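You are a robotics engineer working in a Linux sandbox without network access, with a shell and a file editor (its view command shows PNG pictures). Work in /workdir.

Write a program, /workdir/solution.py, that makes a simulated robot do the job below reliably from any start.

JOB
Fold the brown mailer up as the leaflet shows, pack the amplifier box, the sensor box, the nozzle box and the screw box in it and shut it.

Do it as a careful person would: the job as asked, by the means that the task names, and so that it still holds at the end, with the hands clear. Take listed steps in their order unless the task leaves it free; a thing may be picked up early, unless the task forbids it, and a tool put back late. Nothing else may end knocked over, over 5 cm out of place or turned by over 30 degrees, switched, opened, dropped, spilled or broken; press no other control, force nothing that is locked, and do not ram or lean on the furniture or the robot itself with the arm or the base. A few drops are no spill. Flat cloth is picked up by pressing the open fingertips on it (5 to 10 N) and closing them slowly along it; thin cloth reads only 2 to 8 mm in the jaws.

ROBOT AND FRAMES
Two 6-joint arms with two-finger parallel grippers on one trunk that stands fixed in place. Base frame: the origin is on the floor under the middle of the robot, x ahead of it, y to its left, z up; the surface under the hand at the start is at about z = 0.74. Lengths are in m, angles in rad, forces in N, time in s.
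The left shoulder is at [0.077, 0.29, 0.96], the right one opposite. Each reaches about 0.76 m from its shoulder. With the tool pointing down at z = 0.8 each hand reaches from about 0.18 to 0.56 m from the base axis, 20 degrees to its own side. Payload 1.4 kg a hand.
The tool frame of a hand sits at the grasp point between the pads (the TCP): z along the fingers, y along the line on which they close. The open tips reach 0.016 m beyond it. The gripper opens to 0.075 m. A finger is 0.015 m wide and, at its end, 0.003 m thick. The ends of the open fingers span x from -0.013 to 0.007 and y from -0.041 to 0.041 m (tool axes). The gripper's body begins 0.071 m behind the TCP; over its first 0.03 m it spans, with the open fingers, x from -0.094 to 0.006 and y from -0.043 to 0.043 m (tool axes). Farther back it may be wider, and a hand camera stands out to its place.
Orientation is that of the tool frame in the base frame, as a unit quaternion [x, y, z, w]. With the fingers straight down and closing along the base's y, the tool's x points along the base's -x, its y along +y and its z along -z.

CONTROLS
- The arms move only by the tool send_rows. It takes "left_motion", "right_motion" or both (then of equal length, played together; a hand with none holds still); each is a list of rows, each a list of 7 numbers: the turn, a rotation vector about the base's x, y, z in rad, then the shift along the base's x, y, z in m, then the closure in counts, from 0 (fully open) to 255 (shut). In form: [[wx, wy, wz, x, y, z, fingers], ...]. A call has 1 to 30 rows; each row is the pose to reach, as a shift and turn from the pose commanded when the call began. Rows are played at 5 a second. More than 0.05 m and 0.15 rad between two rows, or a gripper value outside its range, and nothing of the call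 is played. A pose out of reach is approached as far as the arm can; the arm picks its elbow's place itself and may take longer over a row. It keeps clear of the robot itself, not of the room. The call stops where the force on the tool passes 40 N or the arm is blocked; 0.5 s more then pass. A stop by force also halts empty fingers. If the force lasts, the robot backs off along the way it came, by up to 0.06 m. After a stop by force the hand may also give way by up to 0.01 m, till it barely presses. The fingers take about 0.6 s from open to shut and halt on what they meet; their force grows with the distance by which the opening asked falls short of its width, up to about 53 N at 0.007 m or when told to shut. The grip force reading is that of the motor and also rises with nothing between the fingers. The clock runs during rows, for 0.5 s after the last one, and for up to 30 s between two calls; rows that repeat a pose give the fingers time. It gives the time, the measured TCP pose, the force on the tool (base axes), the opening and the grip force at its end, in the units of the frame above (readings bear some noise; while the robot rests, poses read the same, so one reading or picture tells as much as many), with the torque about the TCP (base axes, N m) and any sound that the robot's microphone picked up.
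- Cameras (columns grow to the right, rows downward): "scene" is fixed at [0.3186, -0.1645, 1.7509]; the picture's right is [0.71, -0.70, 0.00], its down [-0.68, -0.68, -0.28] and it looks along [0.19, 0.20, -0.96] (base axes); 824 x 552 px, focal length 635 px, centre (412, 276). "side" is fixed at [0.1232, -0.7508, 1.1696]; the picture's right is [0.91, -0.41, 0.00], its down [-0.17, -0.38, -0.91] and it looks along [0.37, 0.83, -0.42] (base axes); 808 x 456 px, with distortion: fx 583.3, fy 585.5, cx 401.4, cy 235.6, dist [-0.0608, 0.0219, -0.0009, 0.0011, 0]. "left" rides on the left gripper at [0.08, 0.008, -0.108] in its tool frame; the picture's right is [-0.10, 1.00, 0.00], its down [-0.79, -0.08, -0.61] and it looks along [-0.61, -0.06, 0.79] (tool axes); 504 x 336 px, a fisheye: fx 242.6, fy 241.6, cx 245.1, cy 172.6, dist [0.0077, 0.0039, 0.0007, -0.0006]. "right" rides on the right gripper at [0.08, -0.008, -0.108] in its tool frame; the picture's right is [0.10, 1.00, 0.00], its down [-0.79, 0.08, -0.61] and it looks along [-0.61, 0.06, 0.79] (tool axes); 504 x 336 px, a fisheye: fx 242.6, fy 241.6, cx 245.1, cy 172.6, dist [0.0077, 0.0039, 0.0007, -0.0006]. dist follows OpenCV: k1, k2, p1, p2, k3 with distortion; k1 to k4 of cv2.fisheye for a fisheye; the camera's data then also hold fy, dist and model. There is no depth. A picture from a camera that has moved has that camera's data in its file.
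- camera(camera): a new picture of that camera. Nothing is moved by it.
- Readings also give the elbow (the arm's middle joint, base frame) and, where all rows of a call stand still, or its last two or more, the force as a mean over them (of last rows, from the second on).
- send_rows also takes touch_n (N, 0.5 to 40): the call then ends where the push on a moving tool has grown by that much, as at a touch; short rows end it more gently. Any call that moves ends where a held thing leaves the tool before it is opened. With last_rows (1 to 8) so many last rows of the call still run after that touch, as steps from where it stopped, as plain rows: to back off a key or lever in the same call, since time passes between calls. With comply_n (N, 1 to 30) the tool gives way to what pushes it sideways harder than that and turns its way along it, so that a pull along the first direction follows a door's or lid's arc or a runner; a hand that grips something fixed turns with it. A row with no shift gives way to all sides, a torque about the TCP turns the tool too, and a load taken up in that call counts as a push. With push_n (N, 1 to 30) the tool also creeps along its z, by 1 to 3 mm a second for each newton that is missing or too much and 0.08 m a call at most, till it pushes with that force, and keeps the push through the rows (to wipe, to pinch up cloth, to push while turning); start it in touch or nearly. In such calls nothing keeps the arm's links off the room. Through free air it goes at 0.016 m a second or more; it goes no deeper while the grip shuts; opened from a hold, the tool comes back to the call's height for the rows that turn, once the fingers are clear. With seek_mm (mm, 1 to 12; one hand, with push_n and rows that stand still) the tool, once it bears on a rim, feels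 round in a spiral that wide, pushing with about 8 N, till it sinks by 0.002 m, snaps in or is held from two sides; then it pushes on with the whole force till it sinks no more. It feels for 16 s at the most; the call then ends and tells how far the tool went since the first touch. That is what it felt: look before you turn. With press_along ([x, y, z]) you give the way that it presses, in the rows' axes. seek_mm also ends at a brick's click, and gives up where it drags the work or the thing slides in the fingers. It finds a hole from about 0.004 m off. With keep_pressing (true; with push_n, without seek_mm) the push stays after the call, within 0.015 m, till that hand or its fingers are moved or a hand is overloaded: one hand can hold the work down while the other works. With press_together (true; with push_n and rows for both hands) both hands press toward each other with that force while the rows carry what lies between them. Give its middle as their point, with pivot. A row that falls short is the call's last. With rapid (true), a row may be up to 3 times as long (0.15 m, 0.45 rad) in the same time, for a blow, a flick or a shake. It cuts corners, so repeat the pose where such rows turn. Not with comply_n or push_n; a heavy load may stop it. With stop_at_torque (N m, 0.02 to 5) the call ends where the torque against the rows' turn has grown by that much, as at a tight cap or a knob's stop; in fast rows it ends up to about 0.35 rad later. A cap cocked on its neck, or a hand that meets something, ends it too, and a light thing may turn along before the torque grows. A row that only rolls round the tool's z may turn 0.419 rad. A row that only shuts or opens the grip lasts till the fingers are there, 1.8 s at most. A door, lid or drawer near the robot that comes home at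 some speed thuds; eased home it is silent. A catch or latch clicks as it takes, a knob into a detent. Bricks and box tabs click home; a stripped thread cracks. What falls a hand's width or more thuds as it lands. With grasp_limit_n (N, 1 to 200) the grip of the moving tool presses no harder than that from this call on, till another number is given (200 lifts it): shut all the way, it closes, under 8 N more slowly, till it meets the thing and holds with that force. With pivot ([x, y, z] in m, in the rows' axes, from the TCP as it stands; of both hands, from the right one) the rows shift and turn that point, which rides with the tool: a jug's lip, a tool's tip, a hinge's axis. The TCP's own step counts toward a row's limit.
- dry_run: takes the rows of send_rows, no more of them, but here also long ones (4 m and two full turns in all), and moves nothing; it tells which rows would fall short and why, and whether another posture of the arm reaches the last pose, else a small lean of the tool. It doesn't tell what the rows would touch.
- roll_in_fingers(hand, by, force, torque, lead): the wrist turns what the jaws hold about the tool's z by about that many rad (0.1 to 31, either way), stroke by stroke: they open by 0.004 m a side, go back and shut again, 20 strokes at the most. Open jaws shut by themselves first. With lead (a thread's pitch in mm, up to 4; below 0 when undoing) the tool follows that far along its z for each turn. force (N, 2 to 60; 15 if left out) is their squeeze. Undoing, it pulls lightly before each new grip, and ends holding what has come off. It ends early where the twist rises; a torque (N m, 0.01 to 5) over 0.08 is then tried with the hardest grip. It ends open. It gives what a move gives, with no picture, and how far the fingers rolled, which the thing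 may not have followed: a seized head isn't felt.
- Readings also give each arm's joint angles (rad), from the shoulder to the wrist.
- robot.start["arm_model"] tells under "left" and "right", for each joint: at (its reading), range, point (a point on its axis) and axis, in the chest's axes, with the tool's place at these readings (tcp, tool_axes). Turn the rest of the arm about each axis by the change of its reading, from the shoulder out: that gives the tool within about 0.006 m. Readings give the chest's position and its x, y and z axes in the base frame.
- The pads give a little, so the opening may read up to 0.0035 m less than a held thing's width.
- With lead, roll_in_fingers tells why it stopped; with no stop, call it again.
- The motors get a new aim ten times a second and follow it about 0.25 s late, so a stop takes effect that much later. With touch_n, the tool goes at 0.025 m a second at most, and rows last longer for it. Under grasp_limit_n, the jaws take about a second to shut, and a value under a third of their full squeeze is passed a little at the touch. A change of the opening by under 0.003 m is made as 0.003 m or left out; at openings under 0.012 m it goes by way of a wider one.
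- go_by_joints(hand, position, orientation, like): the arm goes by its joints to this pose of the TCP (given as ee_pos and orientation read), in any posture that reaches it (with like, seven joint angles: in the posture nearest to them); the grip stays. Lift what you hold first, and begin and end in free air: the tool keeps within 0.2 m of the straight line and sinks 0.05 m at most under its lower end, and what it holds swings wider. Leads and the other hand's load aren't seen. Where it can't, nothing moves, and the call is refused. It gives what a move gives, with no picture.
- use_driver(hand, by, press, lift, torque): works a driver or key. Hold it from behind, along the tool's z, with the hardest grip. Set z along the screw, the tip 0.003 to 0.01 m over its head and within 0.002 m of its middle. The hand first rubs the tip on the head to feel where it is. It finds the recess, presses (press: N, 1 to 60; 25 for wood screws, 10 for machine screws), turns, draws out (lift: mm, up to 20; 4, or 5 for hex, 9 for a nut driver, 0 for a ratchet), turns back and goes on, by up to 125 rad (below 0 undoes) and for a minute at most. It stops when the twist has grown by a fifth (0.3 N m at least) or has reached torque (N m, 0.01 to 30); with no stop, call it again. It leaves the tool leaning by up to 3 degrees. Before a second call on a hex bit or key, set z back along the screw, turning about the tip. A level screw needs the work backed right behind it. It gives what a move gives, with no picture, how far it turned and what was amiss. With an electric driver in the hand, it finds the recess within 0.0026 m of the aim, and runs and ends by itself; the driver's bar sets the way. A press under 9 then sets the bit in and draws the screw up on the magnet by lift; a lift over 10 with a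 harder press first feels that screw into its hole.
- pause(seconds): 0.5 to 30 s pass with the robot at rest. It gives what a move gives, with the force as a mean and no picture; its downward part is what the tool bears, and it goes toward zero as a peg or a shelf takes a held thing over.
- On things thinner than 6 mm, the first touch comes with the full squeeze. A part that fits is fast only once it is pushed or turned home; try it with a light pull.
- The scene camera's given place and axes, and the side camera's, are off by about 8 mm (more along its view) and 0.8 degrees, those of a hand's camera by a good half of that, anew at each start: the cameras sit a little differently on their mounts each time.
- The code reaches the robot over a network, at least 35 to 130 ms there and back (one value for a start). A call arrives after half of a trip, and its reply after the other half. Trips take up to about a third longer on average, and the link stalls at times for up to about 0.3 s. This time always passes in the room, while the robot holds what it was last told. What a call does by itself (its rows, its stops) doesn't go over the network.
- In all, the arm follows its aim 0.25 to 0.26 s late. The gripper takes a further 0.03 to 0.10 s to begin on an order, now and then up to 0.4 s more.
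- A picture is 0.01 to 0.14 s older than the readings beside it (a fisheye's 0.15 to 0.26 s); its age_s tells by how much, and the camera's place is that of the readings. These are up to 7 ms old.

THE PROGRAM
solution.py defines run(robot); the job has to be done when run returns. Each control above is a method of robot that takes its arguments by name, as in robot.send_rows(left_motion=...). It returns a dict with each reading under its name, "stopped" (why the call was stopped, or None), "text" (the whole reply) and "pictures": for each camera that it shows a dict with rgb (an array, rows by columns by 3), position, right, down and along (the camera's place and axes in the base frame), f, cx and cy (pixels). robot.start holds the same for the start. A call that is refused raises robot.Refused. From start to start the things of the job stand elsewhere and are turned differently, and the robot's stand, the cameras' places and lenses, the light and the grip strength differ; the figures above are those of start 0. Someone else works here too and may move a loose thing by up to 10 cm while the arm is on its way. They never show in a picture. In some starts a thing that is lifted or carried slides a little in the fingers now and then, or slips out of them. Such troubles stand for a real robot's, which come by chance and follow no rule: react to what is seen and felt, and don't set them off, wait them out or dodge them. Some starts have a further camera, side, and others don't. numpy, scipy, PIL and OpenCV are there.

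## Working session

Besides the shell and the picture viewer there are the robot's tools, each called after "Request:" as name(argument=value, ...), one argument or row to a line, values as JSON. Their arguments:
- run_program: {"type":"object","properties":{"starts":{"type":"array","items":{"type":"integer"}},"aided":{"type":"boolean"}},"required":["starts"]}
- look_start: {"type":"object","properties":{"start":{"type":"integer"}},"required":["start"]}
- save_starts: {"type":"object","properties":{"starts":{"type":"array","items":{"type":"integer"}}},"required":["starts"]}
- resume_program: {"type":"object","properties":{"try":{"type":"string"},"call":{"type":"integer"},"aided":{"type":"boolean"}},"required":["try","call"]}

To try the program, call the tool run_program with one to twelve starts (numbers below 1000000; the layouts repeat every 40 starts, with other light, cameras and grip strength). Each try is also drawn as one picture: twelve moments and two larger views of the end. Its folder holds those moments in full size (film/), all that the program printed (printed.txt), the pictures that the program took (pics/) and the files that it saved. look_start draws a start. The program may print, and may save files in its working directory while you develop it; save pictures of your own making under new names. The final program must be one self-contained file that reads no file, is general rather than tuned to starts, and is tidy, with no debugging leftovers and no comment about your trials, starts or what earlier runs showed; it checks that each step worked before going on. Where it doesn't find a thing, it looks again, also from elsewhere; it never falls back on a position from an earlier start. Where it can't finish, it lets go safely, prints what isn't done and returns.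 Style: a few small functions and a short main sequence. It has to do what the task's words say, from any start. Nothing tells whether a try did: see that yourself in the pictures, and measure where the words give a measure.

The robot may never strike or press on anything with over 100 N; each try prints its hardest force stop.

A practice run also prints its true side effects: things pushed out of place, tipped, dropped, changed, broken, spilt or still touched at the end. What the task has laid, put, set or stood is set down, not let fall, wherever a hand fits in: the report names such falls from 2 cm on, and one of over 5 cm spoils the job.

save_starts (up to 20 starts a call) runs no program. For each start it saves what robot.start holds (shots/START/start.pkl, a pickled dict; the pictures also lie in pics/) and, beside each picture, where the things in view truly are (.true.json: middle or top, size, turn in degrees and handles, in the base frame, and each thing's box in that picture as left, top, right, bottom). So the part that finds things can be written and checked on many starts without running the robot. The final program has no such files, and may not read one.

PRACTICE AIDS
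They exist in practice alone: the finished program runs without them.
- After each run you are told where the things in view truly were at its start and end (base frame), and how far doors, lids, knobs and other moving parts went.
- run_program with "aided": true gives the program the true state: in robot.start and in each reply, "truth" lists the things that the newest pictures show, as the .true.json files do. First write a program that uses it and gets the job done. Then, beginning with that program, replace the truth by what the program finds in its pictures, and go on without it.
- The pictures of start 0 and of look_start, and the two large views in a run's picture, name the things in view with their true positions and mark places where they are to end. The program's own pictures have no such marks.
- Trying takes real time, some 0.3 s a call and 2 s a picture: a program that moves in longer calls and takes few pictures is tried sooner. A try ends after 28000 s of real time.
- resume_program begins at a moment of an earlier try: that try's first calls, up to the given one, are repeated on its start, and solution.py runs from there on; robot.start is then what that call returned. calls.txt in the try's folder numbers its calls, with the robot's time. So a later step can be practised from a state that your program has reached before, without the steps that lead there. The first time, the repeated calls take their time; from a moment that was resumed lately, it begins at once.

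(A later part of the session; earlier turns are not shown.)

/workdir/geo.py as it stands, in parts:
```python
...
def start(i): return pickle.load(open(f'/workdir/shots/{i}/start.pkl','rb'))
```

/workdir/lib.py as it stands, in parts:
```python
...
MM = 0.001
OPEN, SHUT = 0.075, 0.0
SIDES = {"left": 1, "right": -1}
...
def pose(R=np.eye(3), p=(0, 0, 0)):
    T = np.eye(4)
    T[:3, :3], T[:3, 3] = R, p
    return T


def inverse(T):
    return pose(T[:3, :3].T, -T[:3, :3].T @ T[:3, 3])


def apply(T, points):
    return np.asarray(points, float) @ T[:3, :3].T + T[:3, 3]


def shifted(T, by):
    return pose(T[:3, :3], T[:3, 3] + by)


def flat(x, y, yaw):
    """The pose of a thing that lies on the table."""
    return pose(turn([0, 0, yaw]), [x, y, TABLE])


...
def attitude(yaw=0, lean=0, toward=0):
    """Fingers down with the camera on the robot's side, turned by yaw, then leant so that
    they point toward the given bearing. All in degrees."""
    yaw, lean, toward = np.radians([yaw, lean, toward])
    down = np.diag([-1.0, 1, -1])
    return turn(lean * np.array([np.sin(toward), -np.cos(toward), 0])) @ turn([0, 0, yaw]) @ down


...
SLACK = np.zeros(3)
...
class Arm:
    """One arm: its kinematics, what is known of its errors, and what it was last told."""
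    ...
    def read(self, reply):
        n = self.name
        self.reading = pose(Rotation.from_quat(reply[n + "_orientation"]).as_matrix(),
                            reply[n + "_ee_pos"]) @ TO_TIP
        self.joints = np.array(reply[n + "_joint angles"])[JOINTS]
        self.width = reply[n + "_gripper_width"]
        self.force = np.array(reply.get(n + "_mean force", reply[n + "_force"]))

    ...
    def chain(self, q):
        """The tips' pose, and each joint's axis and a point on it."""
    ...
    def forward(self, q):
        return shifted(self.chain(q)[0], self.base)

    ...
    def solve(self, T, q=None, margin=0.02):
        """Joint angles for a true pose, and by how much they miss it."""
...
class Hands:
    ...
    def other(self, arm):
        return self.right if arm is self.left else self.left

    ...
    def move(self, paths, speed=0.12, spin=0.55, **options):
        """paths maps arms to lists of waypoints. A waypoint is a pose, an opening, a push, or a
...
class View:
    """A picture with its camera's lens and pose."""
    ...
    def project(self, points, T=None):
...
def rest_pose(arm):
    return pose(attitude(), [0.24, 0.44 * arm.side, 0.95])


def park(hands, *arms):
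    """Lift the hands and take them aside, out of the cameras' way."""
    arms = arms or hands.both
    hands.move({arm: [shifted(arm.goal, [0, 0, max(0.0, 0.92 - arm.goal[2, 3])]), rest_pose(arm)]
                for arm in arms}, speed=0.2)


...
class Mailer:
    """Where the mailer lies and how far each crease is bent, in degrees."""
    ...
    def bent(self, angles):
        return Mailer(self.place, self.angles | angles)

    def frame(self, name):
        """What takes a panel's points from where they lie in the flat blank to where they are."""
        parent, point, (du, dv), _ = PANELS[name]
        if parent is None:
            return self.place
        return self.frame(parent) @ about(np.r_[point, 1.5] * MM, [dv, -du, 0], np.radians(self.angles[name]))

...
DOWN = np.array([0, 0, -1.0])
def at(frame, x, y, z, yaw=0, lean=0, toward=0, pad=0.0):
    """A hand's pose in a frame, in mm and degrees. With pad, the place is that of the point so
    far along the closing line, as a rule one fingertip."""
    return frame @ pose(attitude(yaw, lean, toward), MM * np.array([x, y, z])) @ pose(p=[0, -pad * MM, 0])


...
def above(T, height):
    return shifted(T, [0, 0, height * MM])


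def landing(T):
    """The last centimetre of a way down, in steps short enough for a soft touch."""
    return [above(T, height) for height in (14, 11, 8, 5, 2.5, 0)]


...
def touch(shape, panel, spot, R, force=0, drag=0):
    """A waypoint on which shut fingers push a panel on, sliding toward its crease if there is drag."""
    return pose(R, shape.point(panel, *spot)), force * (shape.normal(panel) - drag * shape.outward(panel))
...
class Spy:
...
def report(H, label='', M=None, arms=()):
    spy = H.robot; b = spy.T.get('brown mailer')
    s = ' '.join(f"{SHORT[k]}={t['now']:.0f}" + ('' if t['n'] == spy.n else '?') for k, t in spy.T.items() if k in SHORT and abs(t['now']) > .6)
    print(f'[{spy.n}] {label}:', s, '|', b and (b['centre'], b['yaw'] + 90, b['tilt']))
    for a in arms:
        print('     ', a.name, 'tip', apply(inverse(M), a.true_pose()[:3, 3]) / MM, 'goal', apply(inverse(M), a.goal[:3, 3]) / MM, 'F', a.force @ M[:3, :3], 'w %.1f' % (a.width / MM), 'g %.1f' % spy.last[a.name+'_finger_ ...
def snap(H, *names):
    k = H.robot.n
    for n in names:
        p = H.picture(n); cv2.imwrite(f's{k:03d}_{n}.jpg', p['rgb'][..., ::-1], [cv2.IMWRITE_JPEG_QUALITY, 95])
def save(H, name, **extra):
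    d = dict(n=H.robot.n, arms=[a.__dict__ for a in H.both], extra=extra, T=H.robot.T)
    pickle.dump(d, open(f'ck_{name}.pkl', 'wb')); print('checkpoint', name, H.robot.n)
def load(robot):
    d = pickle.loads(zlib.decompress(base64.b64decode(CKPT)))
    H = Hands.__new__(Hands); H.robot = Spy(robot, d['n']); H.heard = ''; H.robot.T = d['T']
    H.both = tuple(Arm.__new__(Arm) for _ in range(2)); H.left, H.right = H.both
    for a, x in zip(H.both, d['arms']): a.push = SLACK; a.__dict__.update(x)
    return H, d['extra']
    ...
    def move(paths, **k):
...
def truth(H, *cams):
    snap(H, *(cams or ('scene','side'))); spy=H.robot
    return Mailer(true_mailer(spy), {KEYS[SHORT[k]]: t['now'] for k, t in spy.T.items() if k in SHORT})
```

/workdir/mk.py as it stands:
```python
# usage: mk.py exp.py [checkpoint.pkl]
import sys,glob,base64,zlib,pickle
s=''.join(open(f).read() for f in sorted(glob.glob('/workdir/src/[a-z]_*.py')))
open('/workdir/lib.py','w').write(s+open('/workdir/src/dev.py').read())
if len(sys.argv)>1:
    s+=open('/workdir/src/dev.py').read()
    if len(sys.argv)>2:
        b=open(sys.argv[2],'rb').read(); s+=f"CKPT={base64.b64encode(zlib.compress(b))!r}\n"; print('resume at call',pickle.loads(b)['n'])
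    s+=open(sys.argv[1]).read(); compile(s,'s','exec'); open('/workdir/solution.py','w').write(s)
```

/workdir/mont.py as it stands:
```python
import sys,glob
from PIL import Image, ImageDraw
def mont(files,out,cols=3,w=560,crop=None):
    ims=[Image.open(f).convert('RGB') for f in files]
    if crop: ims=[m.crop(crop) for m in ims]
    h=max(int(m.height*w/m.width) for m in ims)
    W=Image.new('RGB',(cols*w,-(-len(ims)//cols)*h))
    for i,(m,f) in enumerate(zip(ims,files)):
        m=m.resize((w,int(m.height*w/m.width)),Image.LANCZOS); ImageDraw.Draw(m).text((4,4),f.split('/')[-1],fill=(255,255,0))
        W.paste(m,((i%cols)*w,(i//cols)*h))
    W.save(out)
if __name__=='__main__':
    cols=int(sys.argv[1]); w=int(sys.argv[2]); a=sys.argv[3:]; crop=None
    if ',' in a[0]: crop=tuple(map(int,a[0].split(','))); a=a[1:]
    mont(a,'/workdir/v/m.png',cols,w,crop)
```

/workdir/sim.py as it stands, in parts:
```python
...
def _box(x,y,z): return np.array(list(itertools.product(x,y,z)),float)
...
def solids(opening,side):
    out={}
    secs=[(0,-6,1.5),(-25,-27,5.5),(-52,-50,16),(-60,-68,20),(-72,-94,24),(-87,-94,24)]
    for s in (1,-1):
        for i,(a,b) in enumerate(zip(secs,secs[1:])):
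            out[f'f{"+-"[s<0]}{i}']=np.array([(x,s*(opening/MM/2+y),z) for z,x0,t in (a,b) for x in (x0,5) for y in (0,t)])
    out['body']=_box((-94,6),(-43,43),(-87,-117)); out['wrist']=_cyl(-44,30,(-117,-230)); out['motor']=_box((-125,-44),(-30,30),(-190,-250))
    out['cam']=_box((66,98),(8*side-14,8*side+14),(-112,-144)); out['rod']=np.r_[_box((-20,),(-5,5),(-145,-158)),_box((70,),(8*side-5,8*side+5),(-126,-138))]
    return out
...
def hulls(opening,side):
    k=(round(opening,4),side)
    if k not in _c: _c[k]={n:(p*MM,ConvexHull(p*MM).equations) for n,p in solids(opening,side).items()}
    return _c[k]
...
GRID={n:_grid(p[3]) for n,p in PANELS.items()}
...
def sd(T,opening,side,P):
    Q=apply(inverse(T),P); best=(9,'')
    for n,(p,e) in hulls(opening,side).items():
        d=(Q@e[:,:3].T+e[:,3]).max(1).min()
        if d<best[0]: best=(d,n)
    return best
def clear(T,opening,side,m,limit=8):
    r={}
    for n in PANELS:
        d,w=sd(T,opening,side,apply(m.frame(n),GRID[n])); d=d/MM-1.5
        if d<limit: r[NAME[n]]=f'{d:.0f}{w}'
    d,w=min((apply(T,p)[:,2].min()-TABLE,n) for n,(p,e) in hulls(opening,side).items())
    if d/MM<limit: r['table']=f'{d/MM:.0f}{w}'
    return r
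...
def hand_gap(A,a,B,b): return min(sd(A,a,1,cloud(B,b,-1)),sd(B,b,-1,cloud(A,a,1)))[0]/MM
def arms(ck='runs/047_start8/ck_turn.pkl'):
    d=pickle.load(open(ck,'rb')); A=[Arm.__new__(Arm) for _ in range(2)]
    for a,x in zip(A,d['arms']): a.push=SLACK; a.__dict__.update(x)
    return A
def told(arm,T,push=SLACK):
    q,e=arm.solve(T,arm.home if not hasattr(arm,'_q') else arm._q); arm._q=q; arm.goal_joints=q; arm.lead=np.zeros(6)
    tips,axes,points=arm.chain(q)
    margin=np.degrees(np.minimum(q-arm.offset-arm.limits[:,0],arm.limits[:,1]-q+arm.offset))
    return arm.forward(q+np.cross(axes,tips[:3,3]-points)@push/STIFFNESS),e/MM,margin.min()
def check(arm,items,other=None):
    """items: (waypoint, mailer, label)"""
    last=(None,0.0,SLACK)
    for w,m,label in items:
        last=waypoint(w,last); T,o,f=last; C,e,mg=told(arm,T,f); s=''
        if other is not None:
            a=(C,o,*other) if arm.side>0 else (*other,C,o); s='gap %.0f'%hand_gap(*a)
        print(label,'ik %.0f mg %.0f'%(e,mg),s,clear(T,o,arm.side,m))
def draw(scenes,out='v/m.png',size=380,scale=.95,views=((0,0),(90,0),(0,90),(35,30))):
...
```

```bash
cd /workdir; cat > exp.py <<'E'
def aside(W,T,s,v=230,z=130):
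    p=apply(inverse(W),T[:3,3]); return pose(T[:3,:3],apply(W,[p[0],s*v*MM,z*MM]))
def run(robot):
    H,X=load(robot); L,R=H.both; cam=X['cam']; m=Mailer(X['M'],{'front':70,'back':78,'lid':10}); W=m.place
    for arm in H.both:
        s=arm.side; hold=H.other(arm)
        T=at(W,0,-s*48,4,90*s,30,90*s)
        H.move({hold:[(aside(W,T,-s),SHUT),above(T,110),above(T,30)]},speed=.2); H.move({hold:[above(T,20),*landing(T),11*DOWN]},speed=.08)
        for name,e,atts in (('front ear',-1,[(-80,45,-80)]*6),('back ear',1,[(0,55,-90),(0,55,-90),(0,58,-80),(0,58,-65),(-40,54,-52),(-50,46,-48)])):
            P=[touch(m.bent({(name,s):a}),(name,s),(e*(54+22),s*128),W[:3,:3]@attitude(y*s,l,t*s),f) for a,f,(y,l,t) in zip((-35,25,60,90,120,145),(0,2,2.5,2.5,2.5,2.5),atts)]
            H.move({arm:[(aside(W,P[0][0],s,200,110),SHUT),aside(W,P[0][0],s,165,50),P[0]]},speed=.15)
            H.move({arm:P[1:]},speed=.08); snap(H,'scene',arm.name); report(H,name,W,[arm])
            H.move({arm:[(P[-2][0],SLACK),P[-3][0],aside(W,P[-3][0],s,135,40),aside(W,P[-3][0],s,200,110)]},speed=.12)
        H.move({hold:[SLACK,above(T,110),aside(W,T,-s)]},speed=.2)
    park(H); m=truth(H); report(H,'ears')
    save(H,'ears',M=m.place,cam=cam)
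E
python3 mk.py exp.py runs/047_start8/ck_turn.pkl
```

```text
resume at call 111
```

Request:
resume_program(
  try="047_start8",
  call=111,
  aided=true,
)

```text
start 8: the program ran to its end; ended at 260 s after 29 calls; force stops 1, the hardest at 40 N; side effects: none; picture: runs/048_start8/film.png
truly, at the start (base frame, m): brown mailer middle [0.401, 0.007, 0.741], turned -88.0 degrees; amplifier box middle [0.462, 0.265, 0.749], turned 133.0 degrees; brown mailer inside top [0.405, 0.007, 0.743], turned -88.0 degrees; sensor box middle [0.324, 0.325, 0.749], turned 123.0 degrees; nozzle box middle [0.532, -0.334, 0.749], turned -128.0 degrees; screw box middle [0.513, -0.239, 0.749], turned -66.0 degrees; brown mailer left front ear middle [0.315, 0.118, 0.741], turned to -0.0 degrees (shut 90.0, open 0.0); brown mailer left wall top middle [0.396, 0.162, 0.741], turned to 0.0 degrees (shut 90.0, open 0.0); brown mailer left inner wall middle [0.395, 0.194, 0.741], turned to 0.0 degrees (shut 90.0, open 0.0); brown mailer left outer wall middle [0.397, 0.13, 0.741], turned to -0.0 degrees (shut 90.0, open 0.0); brown mailer front wall middle [0.318, 0.005, 0.741], turned to 0.0 degrees (shut 90.0, open 0.0); brown mailer left back ear middle [0.479, 0.123, 0.741], turned to 0.0 degrees (shut 90.0, open 0.0); brown mailer back wall middle [0.484, 0.01, 0.741], turned to -0.0 degrees (shut 90.0, open 0.0); blue t-shirt middle [0.478, -0.602, 0.73], its own corners (two of the hem, then the upper outer ends) [[0.555, -0.418, 0.722], [0.627, -0.493, 0.722], [0.454, -0.602, 0.733], [0.508, -0.618, 0.729]], the middle of its top edge [0.684, -0.715, 0.732], 29% lying open; brown mailer right front ear middle [0.322, -0.109, 0.741], turned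 to -0.0 degrees (shut 90.0, open 0.0); brown mailer left lid wing middle [0.562, 0.115, 0.741], turned to 0.0 degrees (shut 90.0, open 0.0)
truly, at the end (base frame, m): brown mailer middle [0.444, -0.014, 0.741], turned -93.0 degrees; amplifier box middle [0.466, 0.241, 0.749], turned 144.0 degrees; brown mailer inside top [0.448, -0.014, 0.743], turned -93.0 degrees; sensor box middle [0.324, 0.325, 0.749], turned 123.0 degrees; nozzle box middle [0.532, -0.334, 0.749], turned -128.0 degrees; screw box middle [0.515, -0.232, 0.749], turned -66.0 degrees; blue t-shirt middle [0.478, -0.602, 0.73], its own corners (two of the hem, then the upper outer ends) [[0.555, -0.418, 0.722], [0.627, -0.493, 0.722], [0.454, -0.602, 0.733], [0.508, -0.618, 0.729]], the middle of its top edge [0.684, -0.715, 0.732], 29% lying open; brown mailer right inner wall middle [0.435, -0.2, 0.742], turned to -0.0 degrees (shut 90.0, open 0.0); brown mailer right front ear middle [0.375, -0.125, 0.767], turned to 1.3 degrees (shut 90.0, open 0.0); brown mailer left inner wall middle [0.452, 0.173, 0.742], turned to 0.1 degrees (shut 90.0, open 0.0); brown mailer right wall top middle [0.437, -0.169, 0.742], turned to 0.0 degrees (shut 90.0, open 0.0); brown mailer left front ear middle [0.386, 0.102, 0.767], turned to 1.4 degrees (shut 90.0, open 0.0); brown mailer left wall top middle [0.451, 0.141, 0.742], turned to -0.1 degrees (shut 90.0, open 0.0); brown mailer right outer wall middle [0.438, -0.136, 0.742], turned to 0.0 degrees (shut 90.0, open 0.0); brown mailer left outer wall middle [0.45, 0.108, 0.742], turned to 0.1 degrees (shut 90.0, open 0.0); brown mailer right lid wing middle [0.522, -0.121, 0.848], turned to 0.1 degrees (shut 90.0, open 0.0)
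truly, parts that move: brown mailer left front ear turns from 90 (shut) to 0 (open) degrees: -0 at the start, -0.9 to 1.5 on the way, 1.4 at the end; brown mailer left wall top turns from 90 (shut) to 0 (open) degrees: 0 at the start, -0.1 to 0 on the way, -0.1 at the end; brown mailer left inner wall turns from 90 (shut) to 0 (open) degrees: 0 at the start, 0 to 0.1 on the way, 0.1 at the end; brown mailer left outer wall turns from 90 (shut) to 0 (open) degrees: -0 at the start, -0 to 0.8 on the way, 0.1 at the end; brown mailer front wall turns from 90 (shut) to 0 (open) degrees: 0 at the start, 0 to 70.3 on the way, 68.4 at the end; brown mailer left back ear turns from 90 (shut) to 0 (open) degrees: 0 at the start, -0.3 to 0 on the way, -0.3 at the end; brown mailer back wall turns from 90 (shut) to 0 (open) degrees: -0 at the start, -0 to 78.8 on the way, 69.8 at the end; brown mailer right front ear turns from 90 (shut) to 0 (open) degrees: -0 at the start, -0.9 to 1.4 on the way, 1.3 at the end
  TXT 112 ['the right forearm leant on something, up to 5 N']
  STOP 113 send_rows stopped in row 10 (right hand): the force on the tool passed its limit at 40 N (the readings are from after the stop); the commanded pose is now the measured one
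  TXT 113 ['the right forearm leant on something, up to 7 N', 'stopped in row 10 (right hand): the force on the tool passed its limit at 40 N (the readings are from after the stop); the commanded pose is now the measured one']
[117] front ear: Lfe=2 F=70 B=70 Rfe=-1 lid=10 | ([0.433, -0.025, 0.741], -13.0, 0)
      left tip [-59.   56.1  24.3] goal [-39.9  59.7  30. ] F [0.6 0.1 1.8] w 0.0 g 39.5 rot 4.8
[122] back ear: Lfe=2 F=70 B=70 Rfe=-1 lid=10? | ([0.433, -0.025, 0.741], -13.0, 0)
      left tip [49.1 48.9 39.9] goal [36.1 59.7 27.8] F [-4.  3.  1.] w 0.0 g 39.1 rot 3.1
[130] front ear: Lfe=1 F=68 B=70 Rfe=1 lid=10? | ([0.449, -0.015, 0.742], -3.0, 0)
      right tip [-62.4 -61.3  21.4] goal [-39.9 -59.7  30. ] F [ 0.4 -0.9  2.2] w 0.0 g 0.0 rot 4.5
[135] back ear: Lfe=1 F=68 B=70 Rfe=1 lid=10? | ([0.449, -0.015, 0.742], -3.0, 0)
      right tip [ 46.4 -54.7  37.4] goal [ 36.1 -59.7  27.8] F [-2.1 -2.  -0.3] w 0.0 g 0.1 rot 2.8
[140] ears: Lfe=1 F=68? B=70? Rfe=1 lid=10? | ([0.444, -0.014, 0.741], -3.0, 0)
checkpoint ears 140
```

```bash
cd /workdir; ls runs/048_start8/film; head -c 600 runs/048_start8/calls.txt | tail -c 200; sed -n 110,118p runs/048_start8/calls.txt | cut -c1-200; python3 mont.py 3 560 runs/048_start8/film/0[5-7]* runs/048_start8/s115_*
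```

```text
00_172s.png
01_184s.png
02_195s.png
03_205s.png
04_216s.png
05_216s.png
06_216s.png
07_228s.png
08_236s.png
09_248s.png
10_259s.png
11_260s.png
ra
22 18.0 s go_by_joints
23 18.1 s camera
24 19.8 s go_by_joints
25 21.3 s go_by_joints
26 21.4 s camera
27 23.0 s go_by_joints
28 23.1 s camera
29 24.7 s go_by_joints
30 24.7 s camera
31 26.1 s go_b110 189.5 s camera
111 189.6 s camera
112 194.9 s send_rows
113 197.4 s send_rows
114 202.0 s send_rows
115 204.8 s send_rows
116 204.9 s camera
117 205.2 s camera
118 207.4 s send_rows
```

```bash
cd /workdir; python3 mont.py 3 560 runs/048_start8/film/0[1-3]* 
```

```text
(no output)
```

View /workdir/v/m.png

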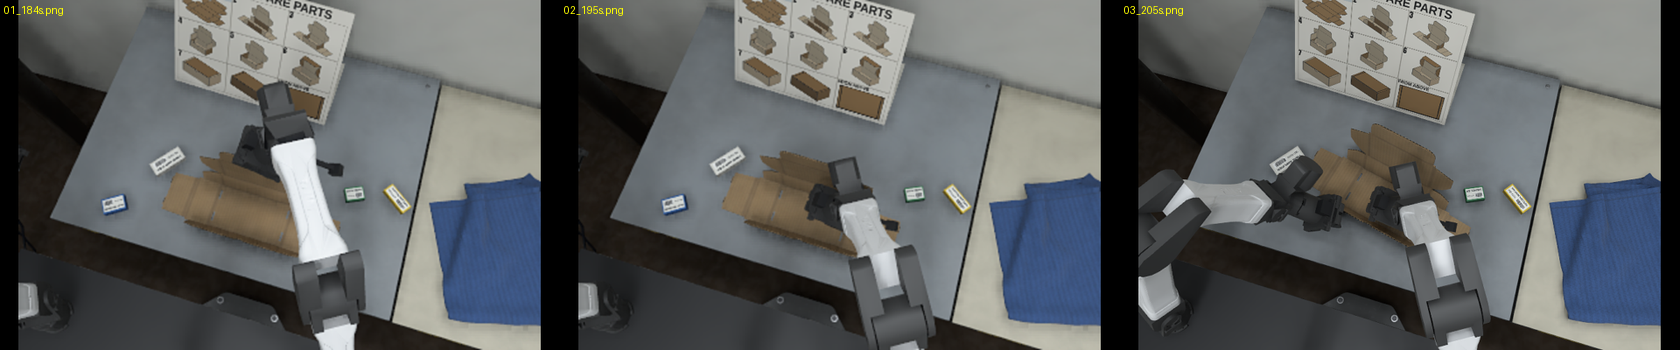

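```bash
cd /workdir; cat > t.py <<'E'
from sim import *
L,R=arms()
q,_=L.solve(rest_pose(L),L.home); T,ax,pt=L.chain(q); np.set_printoptions(precision=2)
for a,p in zip(ax,pt): print(a@T[:3,:3],apply(inverse(T),p)/MM)
import json
im=cv2.imread('runs/047_start8/s109_side.jpg'); 
d=pickle.load(open('shots/8/start.pkl','rb'))['pictures']['side']; V=View(d)
for arm in (L,R):
    T,ax,pt=arm.chain(arm.joints+arm.offset)
    for n,(p,e) in hulls(.075,arm.side).items():
        if n!='motor': cv2.polylines(im,[cv2.convexHull(np.int32(V.project(apply(T,p))))],True,(0,255,0),1)
    for a,p in list(zip(ax,pt))[2:]:
        P=np.int32(V.project(np.array([p,p+.05*a,p+.1*a]))); cv2.line(im,tuple(P[0]),tuple(P[2]),(0,0,255),1); cv2.circle(im,tuple(P[0]),3,(0,255,255),-1); cv2.circle(im,tuple(P[1]),2,(255,0,255),-1)
d=pickle.load(open('shots/8/start.pkl','rb')); V=View(d['pictures']['side']); im2=V.rgb[...,::-1].copy()
for n in SIDES:
    arm=Arm(n,d); T,ax,pt=arm.chain(arm.joints)
    for k,(p,e) in hulls(.075,arm.side).items():
        if k!='motor': cv2.polylines(im2,[cv2.convexHull(np.int32(V.project(apply(T,p))))],True,(0,255,0),1)
    for a,p in list(zip(ax,pt))[2:]:
        P=np.int32(V.project(np.array([p,p+.05*a,p+.1*a]))); cv2.line(im2,tuple(P[0]),tuple(P[2]),(0,0,255),1); cv2.circle(im2,tuple(P[0]),3,(0,255,255),-1); cv2.circle(im2,tuple(P[1]),2,(255,0,255),-1)
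im3=cv2.imread('runs/042_start8/s078_side.jpg')
cv2.imwrite('v/m.png',np.hstack([cv2.resize(x[:300,130:560],None,fx=1.4,fy=1.4) for x in (im,im2,im3)]))
E
python3 t.py
```

```text
[ 0. -0.  1.] [ 179.46 -138.38   31.41]
[0.53 0.85 0.  ] [ 162.42 -127.84   -9.49]
[0.53 0.85 0.  ] [ 169.89 -132.51 -273.37]
[0.53 0.85 0.  ] [ -44.11    0.01 -256.28]
[-0.85  0.53 -0.  ] [ -77.63   20.83 -182.25]
[-0. -0. -1.] [ -44.05    0.01 -146.97]
```

View /workdir/v/m.png

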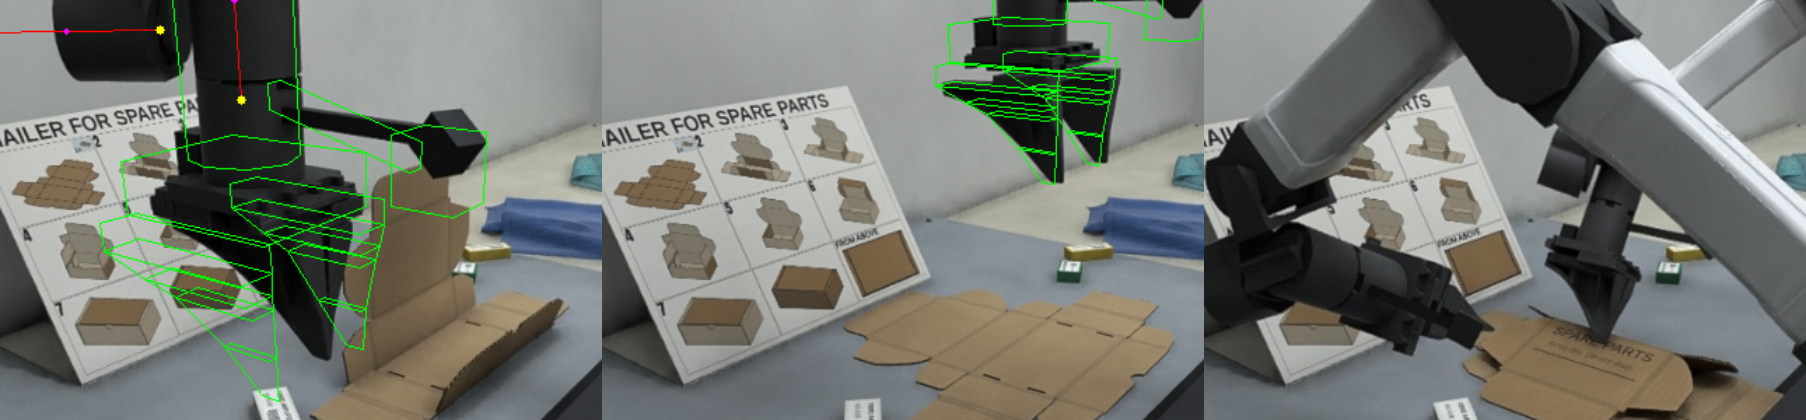

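```bash
cd /workdir; python3 - <<'E'
s=open('sim.py').read()
s=s.replace("; out['motor']=_box((-125,-44),(-30,30),(-190,-250))","").replace("(-112,-144)","(-116,-152)").replace("(-117,-230)","(-117,-215)")
s=s.replace("def clear(T,opening,side,m,limit=8):\n    r={}","""def links(arm,q):
    T,ax,pt=arm.chain(q); pt=pt+arm.base; c=pt[4]-.0395*ax[4]
    return {'motor':(c+.04*ax[4],c+.075*ax[4],.036),'link':(pt[3],pt[4],.036),'fore':(pt[2],pt[3],.04)}
def seg(P,a,b):
    t=np.clip((P-a)@(b-a)/((b-a)@(b-a)),0,1); return np.linalg.norm(P-a-t[:,None]*(b-a),axis=1).min()
def clear(T,opening,side,m,limit=8,extra={}):
    r={}""")
s=s.replace("d,w=sd(T,opening,side,apply(m.frame(n),GRID[n])); d=d/MM-1.5","P=apply(m.frame(n),GRID[n]); d,w=min([sd(T,opening,side,P)]+[(seg(P,a,b)-rad,k) for k,(a,b,rad) in extra.items()]); d=d/MM-1.5")
s=s.replace("clear(T,o,arm.side,m))","clear(T,o,arm.side,m,limit,links(arm,arm._q)))").replace("def check(arm,items,other=None):","def check(arm,items,other=None,limit=8):")
open('sim.py','w').write(s)
E
cat > t.py <<'E'
from sim import *
L,R=arms(); m=Mailer(flat(.41,0,0),{'front':70,'back':77,'lid':10}); W=m.place; s=1
m2=m.bent({('front ear',-1):65,('back ear',-1):65})
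for a in ((90,30,90),(60,35,55),(70,40,60),(50,35,40),(80,45,70)):
    T=at(W,5,-s*48,4,*a); check(R,[((T,10*DOWN),m2,str(a)),(above(T,50),m2,'up'),(shifted(T,[-.03,-.05,.11]),m2,'up')],limit=15)
T=at(W,5,-s*48,4,70,40,60);O=(told(R,T,10*DOWN)[0],0.)
def show(name,e,atts,h=22,l=38):
    it=[]
    for a,f,(y,ln,t) in zip((-35,25,60,90,120,145),(0,2,2.5,2.5,2.5,2.5),atts):
        sh=m.bent({(name,s):a}); it.append((touch(sh,(name,s),(e*(54+h),s*(90+l)),W[:3,:3]@attitude(y*s,ln,t*s),f),m.bent({(name,s):max(a,0)}),f'{name} {a}'))
    check(L,it,O)
show('front ear',-1,[(-80,45,-80)]*6)
show('back ear',1,[(0,55,-90),(0,55,-90),(0,58,-80),(0,58,-65),(-40,54,-52),(-50,46,-48)])
E
python3 t.py
```

```text
(90, 30, 90) ik 0 mg 61  {'floor': '-1f-0', 'lid': '9link', 'flap': '-1link', 'Rfe': '11body', 'Rbe': '11body', 'Rw': '15link', 'table': '2f+0'}
up ik 0 mg 58  {'flap': '14link'}
up ik 0 mg 48  {}
(60, 35, 55) ik 0 mg 56  {'floor': '-0f-0', 'F': '10body', 'lid': '12f-3', 'flap': '12f-3', 'table': '1f+0'}
up ik 0 mg 58  {'flap': '13f-3'}
up ik 0 mg 50  {}
(70, 40, 60) ik 0 mg 51  {'floor': '-1f-0', 'F': '7body', 'Rfe': '9body', 'Rbe': '13f-4', 'table': '1f+0'}
up ik 0 mg 53  {}
up ik 0 mg 46  {}
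(50, 35, 40) ik 0 mg 54  {'floor': '-0f+0', 'F': '7body', 'lid': '11f-3', 'flap': '12f-3', 'table': '1f+0'}
up ik 0 mg 56  {'flap': '12f-3'}
up ik 0 mg 48  {}
(80, 45, 70) ik 0 mg 50  {'floor': '-2f-0', 'F': '13body', 'Rfe': '-3body', 'Rbe': '7f-3', 'Ri': '10cam', 'table': '0f+0'}
up ik 0 mg 51  {}
up ik 0 mg 45  {}
front ear -35 ik 0 mg 30 gap 62 {'Lfe': '3f+0'}
front ear 25 ik 0 mg 39 gap 47 {'Lfe': '-3f+0'}
front ear 60 ik 0 mg 44 gap 33 {'Lfe': '-3f-0'}
front ear 90 ik 0 mg 46 gap 28 {'Lfe': '-3f-0'}
front ear 120 ik 0 mg 46 gap 24 {'Lfe': '-2f-0'}
front ear 145 ik 0 mg 44 gap 21 {'Lfe': '-2f-0'}
back ear -35 ik 0 mg 35 gap 121 {}
back ear 25 ik 0 mg 35 gap 114 {'Lbe': '-2f-0'}
back ear 60 ik 0 mg 35 gap 102 {'Lbe': '-2f+0'}
back ear 90 ik 0 mg 46 gap 93 {'Lbe': '-1f-0', 'Lw': '7f-2'}
back ear 120 ik 0 mg 41 gap 37 {'Lbe': '-2f+0', 'Lw': '8f+2'}
back ear 145 ik 0 mg 49 gap 25 {'lid': '1body', 'flap': '4f+3', 'Lbe': '-1f-0', 'Lw': '2body'}
```

```bash
cd /workdir; sed -i 's/T=at(W,0,-s\*48,4,90\*s,30,90\*s)/T=at(W,5,-s*45,4,65*s,35,60*s)/' exp.py; sed -i 's/(-35,25,60/(-42,25,60/' exp.py; python3 mk.py exp.py runs/047_start8/ck_turn.pkl
```

```text
resume at call 111
```

Request:
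resume_program(
  try="047_start8",
  call=111,
  aided=true,
)

```text
start 8: the program ran to its end; ended at 258 s after 29 calls; force stops 0; side effects: none; picture: runs/049_start8/film.png
truly, at the start (base frame, m): brown mailer middle [0.401, 0.007, 0.741], turned -88.0 degrees; amplifier box middle [0.462, 0.265, 0.749], turned 133.0 degrees; brown mailer inside top [0.405, 0.007, 0.743], turned -88.0 degrees; sensor box middle [0.324, 0.325, 0.749], turned 123.0 degrees; nozzle box middle [0.532, -0.334, 0.749], turned -128.0 degrees; screw box middle [0.513, -0.239, 0.749], turned -66.0 degrees; brown mailer left front ear middle [0.315, 0.118, 0.741], turned to -0.0 degrees (shut 90.0, open 0.0); brown mailer left wall top middle [0.396, 0.162, 0.741], turned to 0.0 degrees (shut 90.0, open 0.0); brown mailer left inner wall middle [0.395, 0.194, 0.741], turned to 0.0 degrees (shut 90.0, open 0.0); brown mailer left outer wall middle [0.397, 0.13, 0.741], turned to -0.0 degrees (shut 90.0, open 0.0); brown mailer front wall middle [0.318, 0.005, 0.741], turned to 0.0 degrees (shut 90.0, open 0.0); brown mailer left back ear middle [0.479, 0.123, 0.741], turned to 0.0 degrees (shut 90.0, open 0.0); brown mailer back wall middle [0.484, 0.01, 0.741], turned to -0.0 degrees (shut 90.0, open 0.0); blue t-shirt middle [0.478, -0.602, 0.73], its own corners (two of the hem, then the upper outer ends) [[0.555, -0.418, 0.722], [0.627, -0.493, 0.722], [0.454, -0.602, 0.733], [0.508, -0.618, 0.729]], the middle of its top edge [0.684, -0.715, 0.732], 29% lying open; brown mailer right front ear middle [0.322, -0.109, 0.741], turned to -0.0 degrees (shut 90.0, open 0.0); brown mailer left lid wing middle [0.562, 0.115, 0.741], turned to 0.0 degrees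 (shut 90.0, open 0.0)
truly, at the end (base frame, m): brown mailer middle [0.419, 0.003, 0.741], turned -93.0 degrees; amplifier box middle [0.468, 0.242, 0.749], turned 147.0 degrees; brown mailer inside top [0.423, 0.002, 0.743], turned -93.0 degrees; sensor box middle [0.324, 0.325, 0.749], turned 123.0 degrees; nozzle box middle [0.532, -0.334, 0.749], turned -128.0 degrees; screw box middle [0.515, -0.232, 0.749], turned -66.0 degrees; brown mailer left inner wall middle [0.429, 0.189, 0.743], turned to 0.1 degrees (shut 90.0, open 0.0); brown mailer right inner wall middle [0.408, -0.184, 0.742], turned to 0.0 degrees (shut 90.0, open 0.0); blue t-shirt middle [0.478, -0.602, 0.73], its own corners (two of the hem, then the upper outer ends) [[0.555, -0.418, 0.722], [0.627, -0.493, 0.722], [0.454, -0.602, 0.733], [0.508, -0.618, 0.729]], the middle of its top edge [0.684, -0.715, 0.732], 29% lying open; brown mailer left front ear middle [0.358, 0.12, 0.766], turned to 5.6 degrees (shut 90.0, open 0.0); brown mailer left wall top middle [0.427, 0.157, 0.742], turned to 0.3 degrees (shut 90.0, open 0.0); brown mailer right wall top middle [0.41, -0.152, 0.742], turned to 0.1 degrees (shut 90.0, open 0.0); brown mailer right front ear middle [0.363, -0.091, 0.777], turned to 74.5 degrees (shut 90.0, open 0.0); brown mailer left outer wall middle [0.426, 0.125, 0.742], turned to 0.8 degrees (shut 90.0, open 0.0); brown mailer right outer wall middle [0.412, -0.12, 0.742], turned to 0.0 degrees (shut 90.0, open 0.0); brown mailer right lid wing middle [0.488, -0.097, 0.85], turned to 49.8 degrees (shut 90.0, open 0.0)
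truly, parts that move: brown mailer left front ear turns from 90 (shut) to 0 (open) degrees: -0 at the start, -0.9 to 5.6 on the way, 5.6 at the end; brown mailer left wall top turns from 90 (shut) to 0 (open) degrees: 0 at the start, -0.1 to 0.3 on the way, 0.3 at the end; brown mailer left inner wall turns from 90 (shut) to 0 (open) degrees: 0 at the start, 0 to 0.1 on the way, 0.1 at the end; brown mailer left outer wall turns from 90 (shut) to 0 (open) degrees: -0 at the start, -0 to 0.8 on the way, 0.8 at the end; brown mailer front wall turns from 90 (shut) to 0 (open) degrees: 0 at the start, 0 to 81.4 on the way, 56.3 at the end; brown mailer left back ear turns from 90 (shut) to 0 (open) degrees: 0 at the start, -8.2 to 0 on the way, -1 at the end; brown mailer back wall turns from 90 (shut) to 0 (open) degrees: -0 at the start, -0 to 78.8 on the way, 66.3 at the end; brown mailer right front ear turns from 90 (shut) to 0 (open) degrees: -0 at the start, -0.9 to 146.9 on the way, 74.5 at the end
[117] front ear: Lfe=5 F=81 B=76 Rfe=-1 lid=10? | ([0.404, -0.003, 0.741], -7.0, 0)
      left tip [-60.8  59.2  24.5] goal [-39.9  59.7  30. ] F [0.8 1.3 3.9] w 0.0 g 39.3 rot 4.3
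[122] back ear: Lfe=6 F=70 Lbe=-1 B=67 Rfe=-1 lid=10? | ([0.408, -0.002, 0.741], -10.0, 0)
      left tip [50.2 51.5 41.6] goal [36.1 59.7 27.8] F [-4.   2.7  1.2] w 0.0 g 39.3 rot 3.8
[130] front ear: Lfe=6 F=56 Lbe=-1 B=67 Rfe=147 lid=10? | ([0.409, -0.002, 0.741], -9.0, 0)
      right tip [-51.5 -60.3  25.8] goal [-39.9 -59.7  30. ] F [ 0.7 -2.5  1.3] w 0.0 g 37.5 rot 2.4
[135] back ear: Lfe=6 Lo=1 F=56 Lbe=-1 B=66 Rfe=74 lid=10? Rbe=130 Rw=50 | ([0.419, 0.003, 0.741], -3.0, 0)
      right tip [ 48.4 -55.2  37.9] goal [ 36.1 -59.7  27.8] F [-2.6 -2.6  0. ] w 0.0 g 37.6 rot 3.0
[140] ears: Lfe=6 Lo=1 F=56? Lbe=-1? B=66? Rfe=74 lid=10? Rbe=66? Rw=50 | ([0.419, 0.003, 0.741], -3.0, 0)
checkpoint ears 140
```

```bash
cd /workdir; cat > t.py <<'E'
from sim import *
L,R=arms(); m=Mailer(flat(.41,0,0),{'front':70,'back':77,'lid':10}); W=m.place; s=1
m2=m.bent({('front ear',-1):70,('back ear',-1):70})
def ends(name,e,atts,h=22,l=42):
    out=[]
    for a,(y,ln,t) in atts:
        sh=m.bent({(name,s):a}); T,f=touch(sh,(name,s),(e*(54+h),s*(90+l)),W[:3,:3]@attitude(y*s,ln,t*s),2.5); out.append(told(L,T,f)[0])
    return out
Fe=ends('front ear',-1,[(90,(-80,48,-80)),(140,(-80,48,-80))]); Be=ends('back ear',1,[(120,(-40,54,-52)),(140,(-50,46,-48))])
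for u,v in ((5,-20),(5,0),(15,0),(5,15)):
  for a in ((65,35,60),(70,42,70),(45,38,60),(30,35,55)):
    T=at(W,u,v,4,*a); C,e,mg=told(R,T,15*DOWN)
    print(u,v,a,clear(T,0,-1,m2,12,links(R,R._q)),[int(hand_gap(P,0,C,0)) for P in Fe+Be])
E
python3 t.py
```

```text
5 -20 (65, 35, 60) {'floor': '0f+0', 'F': '11body', 'table': '1f+0'} [25, 18, 25, 21]
5 -20 (70, 42, 70) {'floor': '-0f-0', 'Rbe': '9body', 'table': '1f+0'} [29, 22, 29, 23]
5 -20 (45, 38, 60) {'floor': '-1f+0', 'lid': '2body', 'table': '1f-0'} [55, 49, 36, 21]
5 -20 (30, 35, 55) {'floor': '-1f+0', 'lid': '-1body', 'flap': '12f+3', 'Rw': '7body', 'table': '1f-0'} [77, 67, 59, 40]
5 0 (65, 35, 60) {'floor': '-1f-0', 'F': '12body', 'Rfe': '4cam', 'table': '1f+0'} [19, 14, 21, 18]
5 0 (70, 42, 70) {'floor': '-1f-0', 'Rfe': '11cam', 'table': '1f+0'} [24, 19, 24, 21]
5 0 (45, 38, 60) {'floor': '-0f+0', 'F': '2cam', 'lid': '3body', 'Rfe': '2cam', 'table': '1f-0'} [48, 41, 24, 18]
5 0 (30, 35, 55) {'floor': '-0f+0', 'F': '4cam', 'lid': '-1body', 'flap': '11f+3', 'Rfe': '5cam', 'table': '1f-0'} [68, 59, 47, 28]
15 0 (65, 35, 60) {'floor': '-2f+0', 'lid': '6body', 'flap': '12f-3', 'Rfe': '2cam', 'table': '1f+0'} [20, 19, 20, 17]
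15 0 (70, 42, 70) {'floor': '-1f+0', 'lid': '7body', 'flap': '12f-3', 'Rfe': '9cam', 'table': '1f+0'} [25, 18, 24, 20]
15 0 (45, 38, 60) {'floor': '-2f-0', 'F': '4cam', 'lid': '-4body', 'flap': '11f+3', 'Rfe': '-1cam', 'table': '1f-0'} [48, 47, 26, 19]
15 0 (30, 35, 55) {'floor': '-2f-0', 'F': '1cam', 'lid': '-8body', 'Rfe': '1cam', 'table': '1f-0'} [71, 62, 46, 31]
5 15 (65, 35, 60) {'floor': '0f-0', 'F': '11cam', 'Rfe': '-4cam', 'table': '1f+0'} [16, 12, 18, 16]
5 15 (70, 42, 70) {'floor': '-0f-0', 'Rfe': '1cam', 'table': '1f+0'} [22, 15, 22, 18]
5 15 (45, 38, 60) {'floor': '0f+0', 'F': '-6cam', 'lid': '2body', 'Rfe': '-6cam', 'table': '1f-0'} [41, 33, 19, 19]
5 15 (30, 35, 55) {'floor': '-1f+0', 'F': '1cam', 'lid': '-2body', 'flap': '12f+3', 'Rfe': '6cam', 'table': '1f-0'} [59, 48, 36, 19]
```

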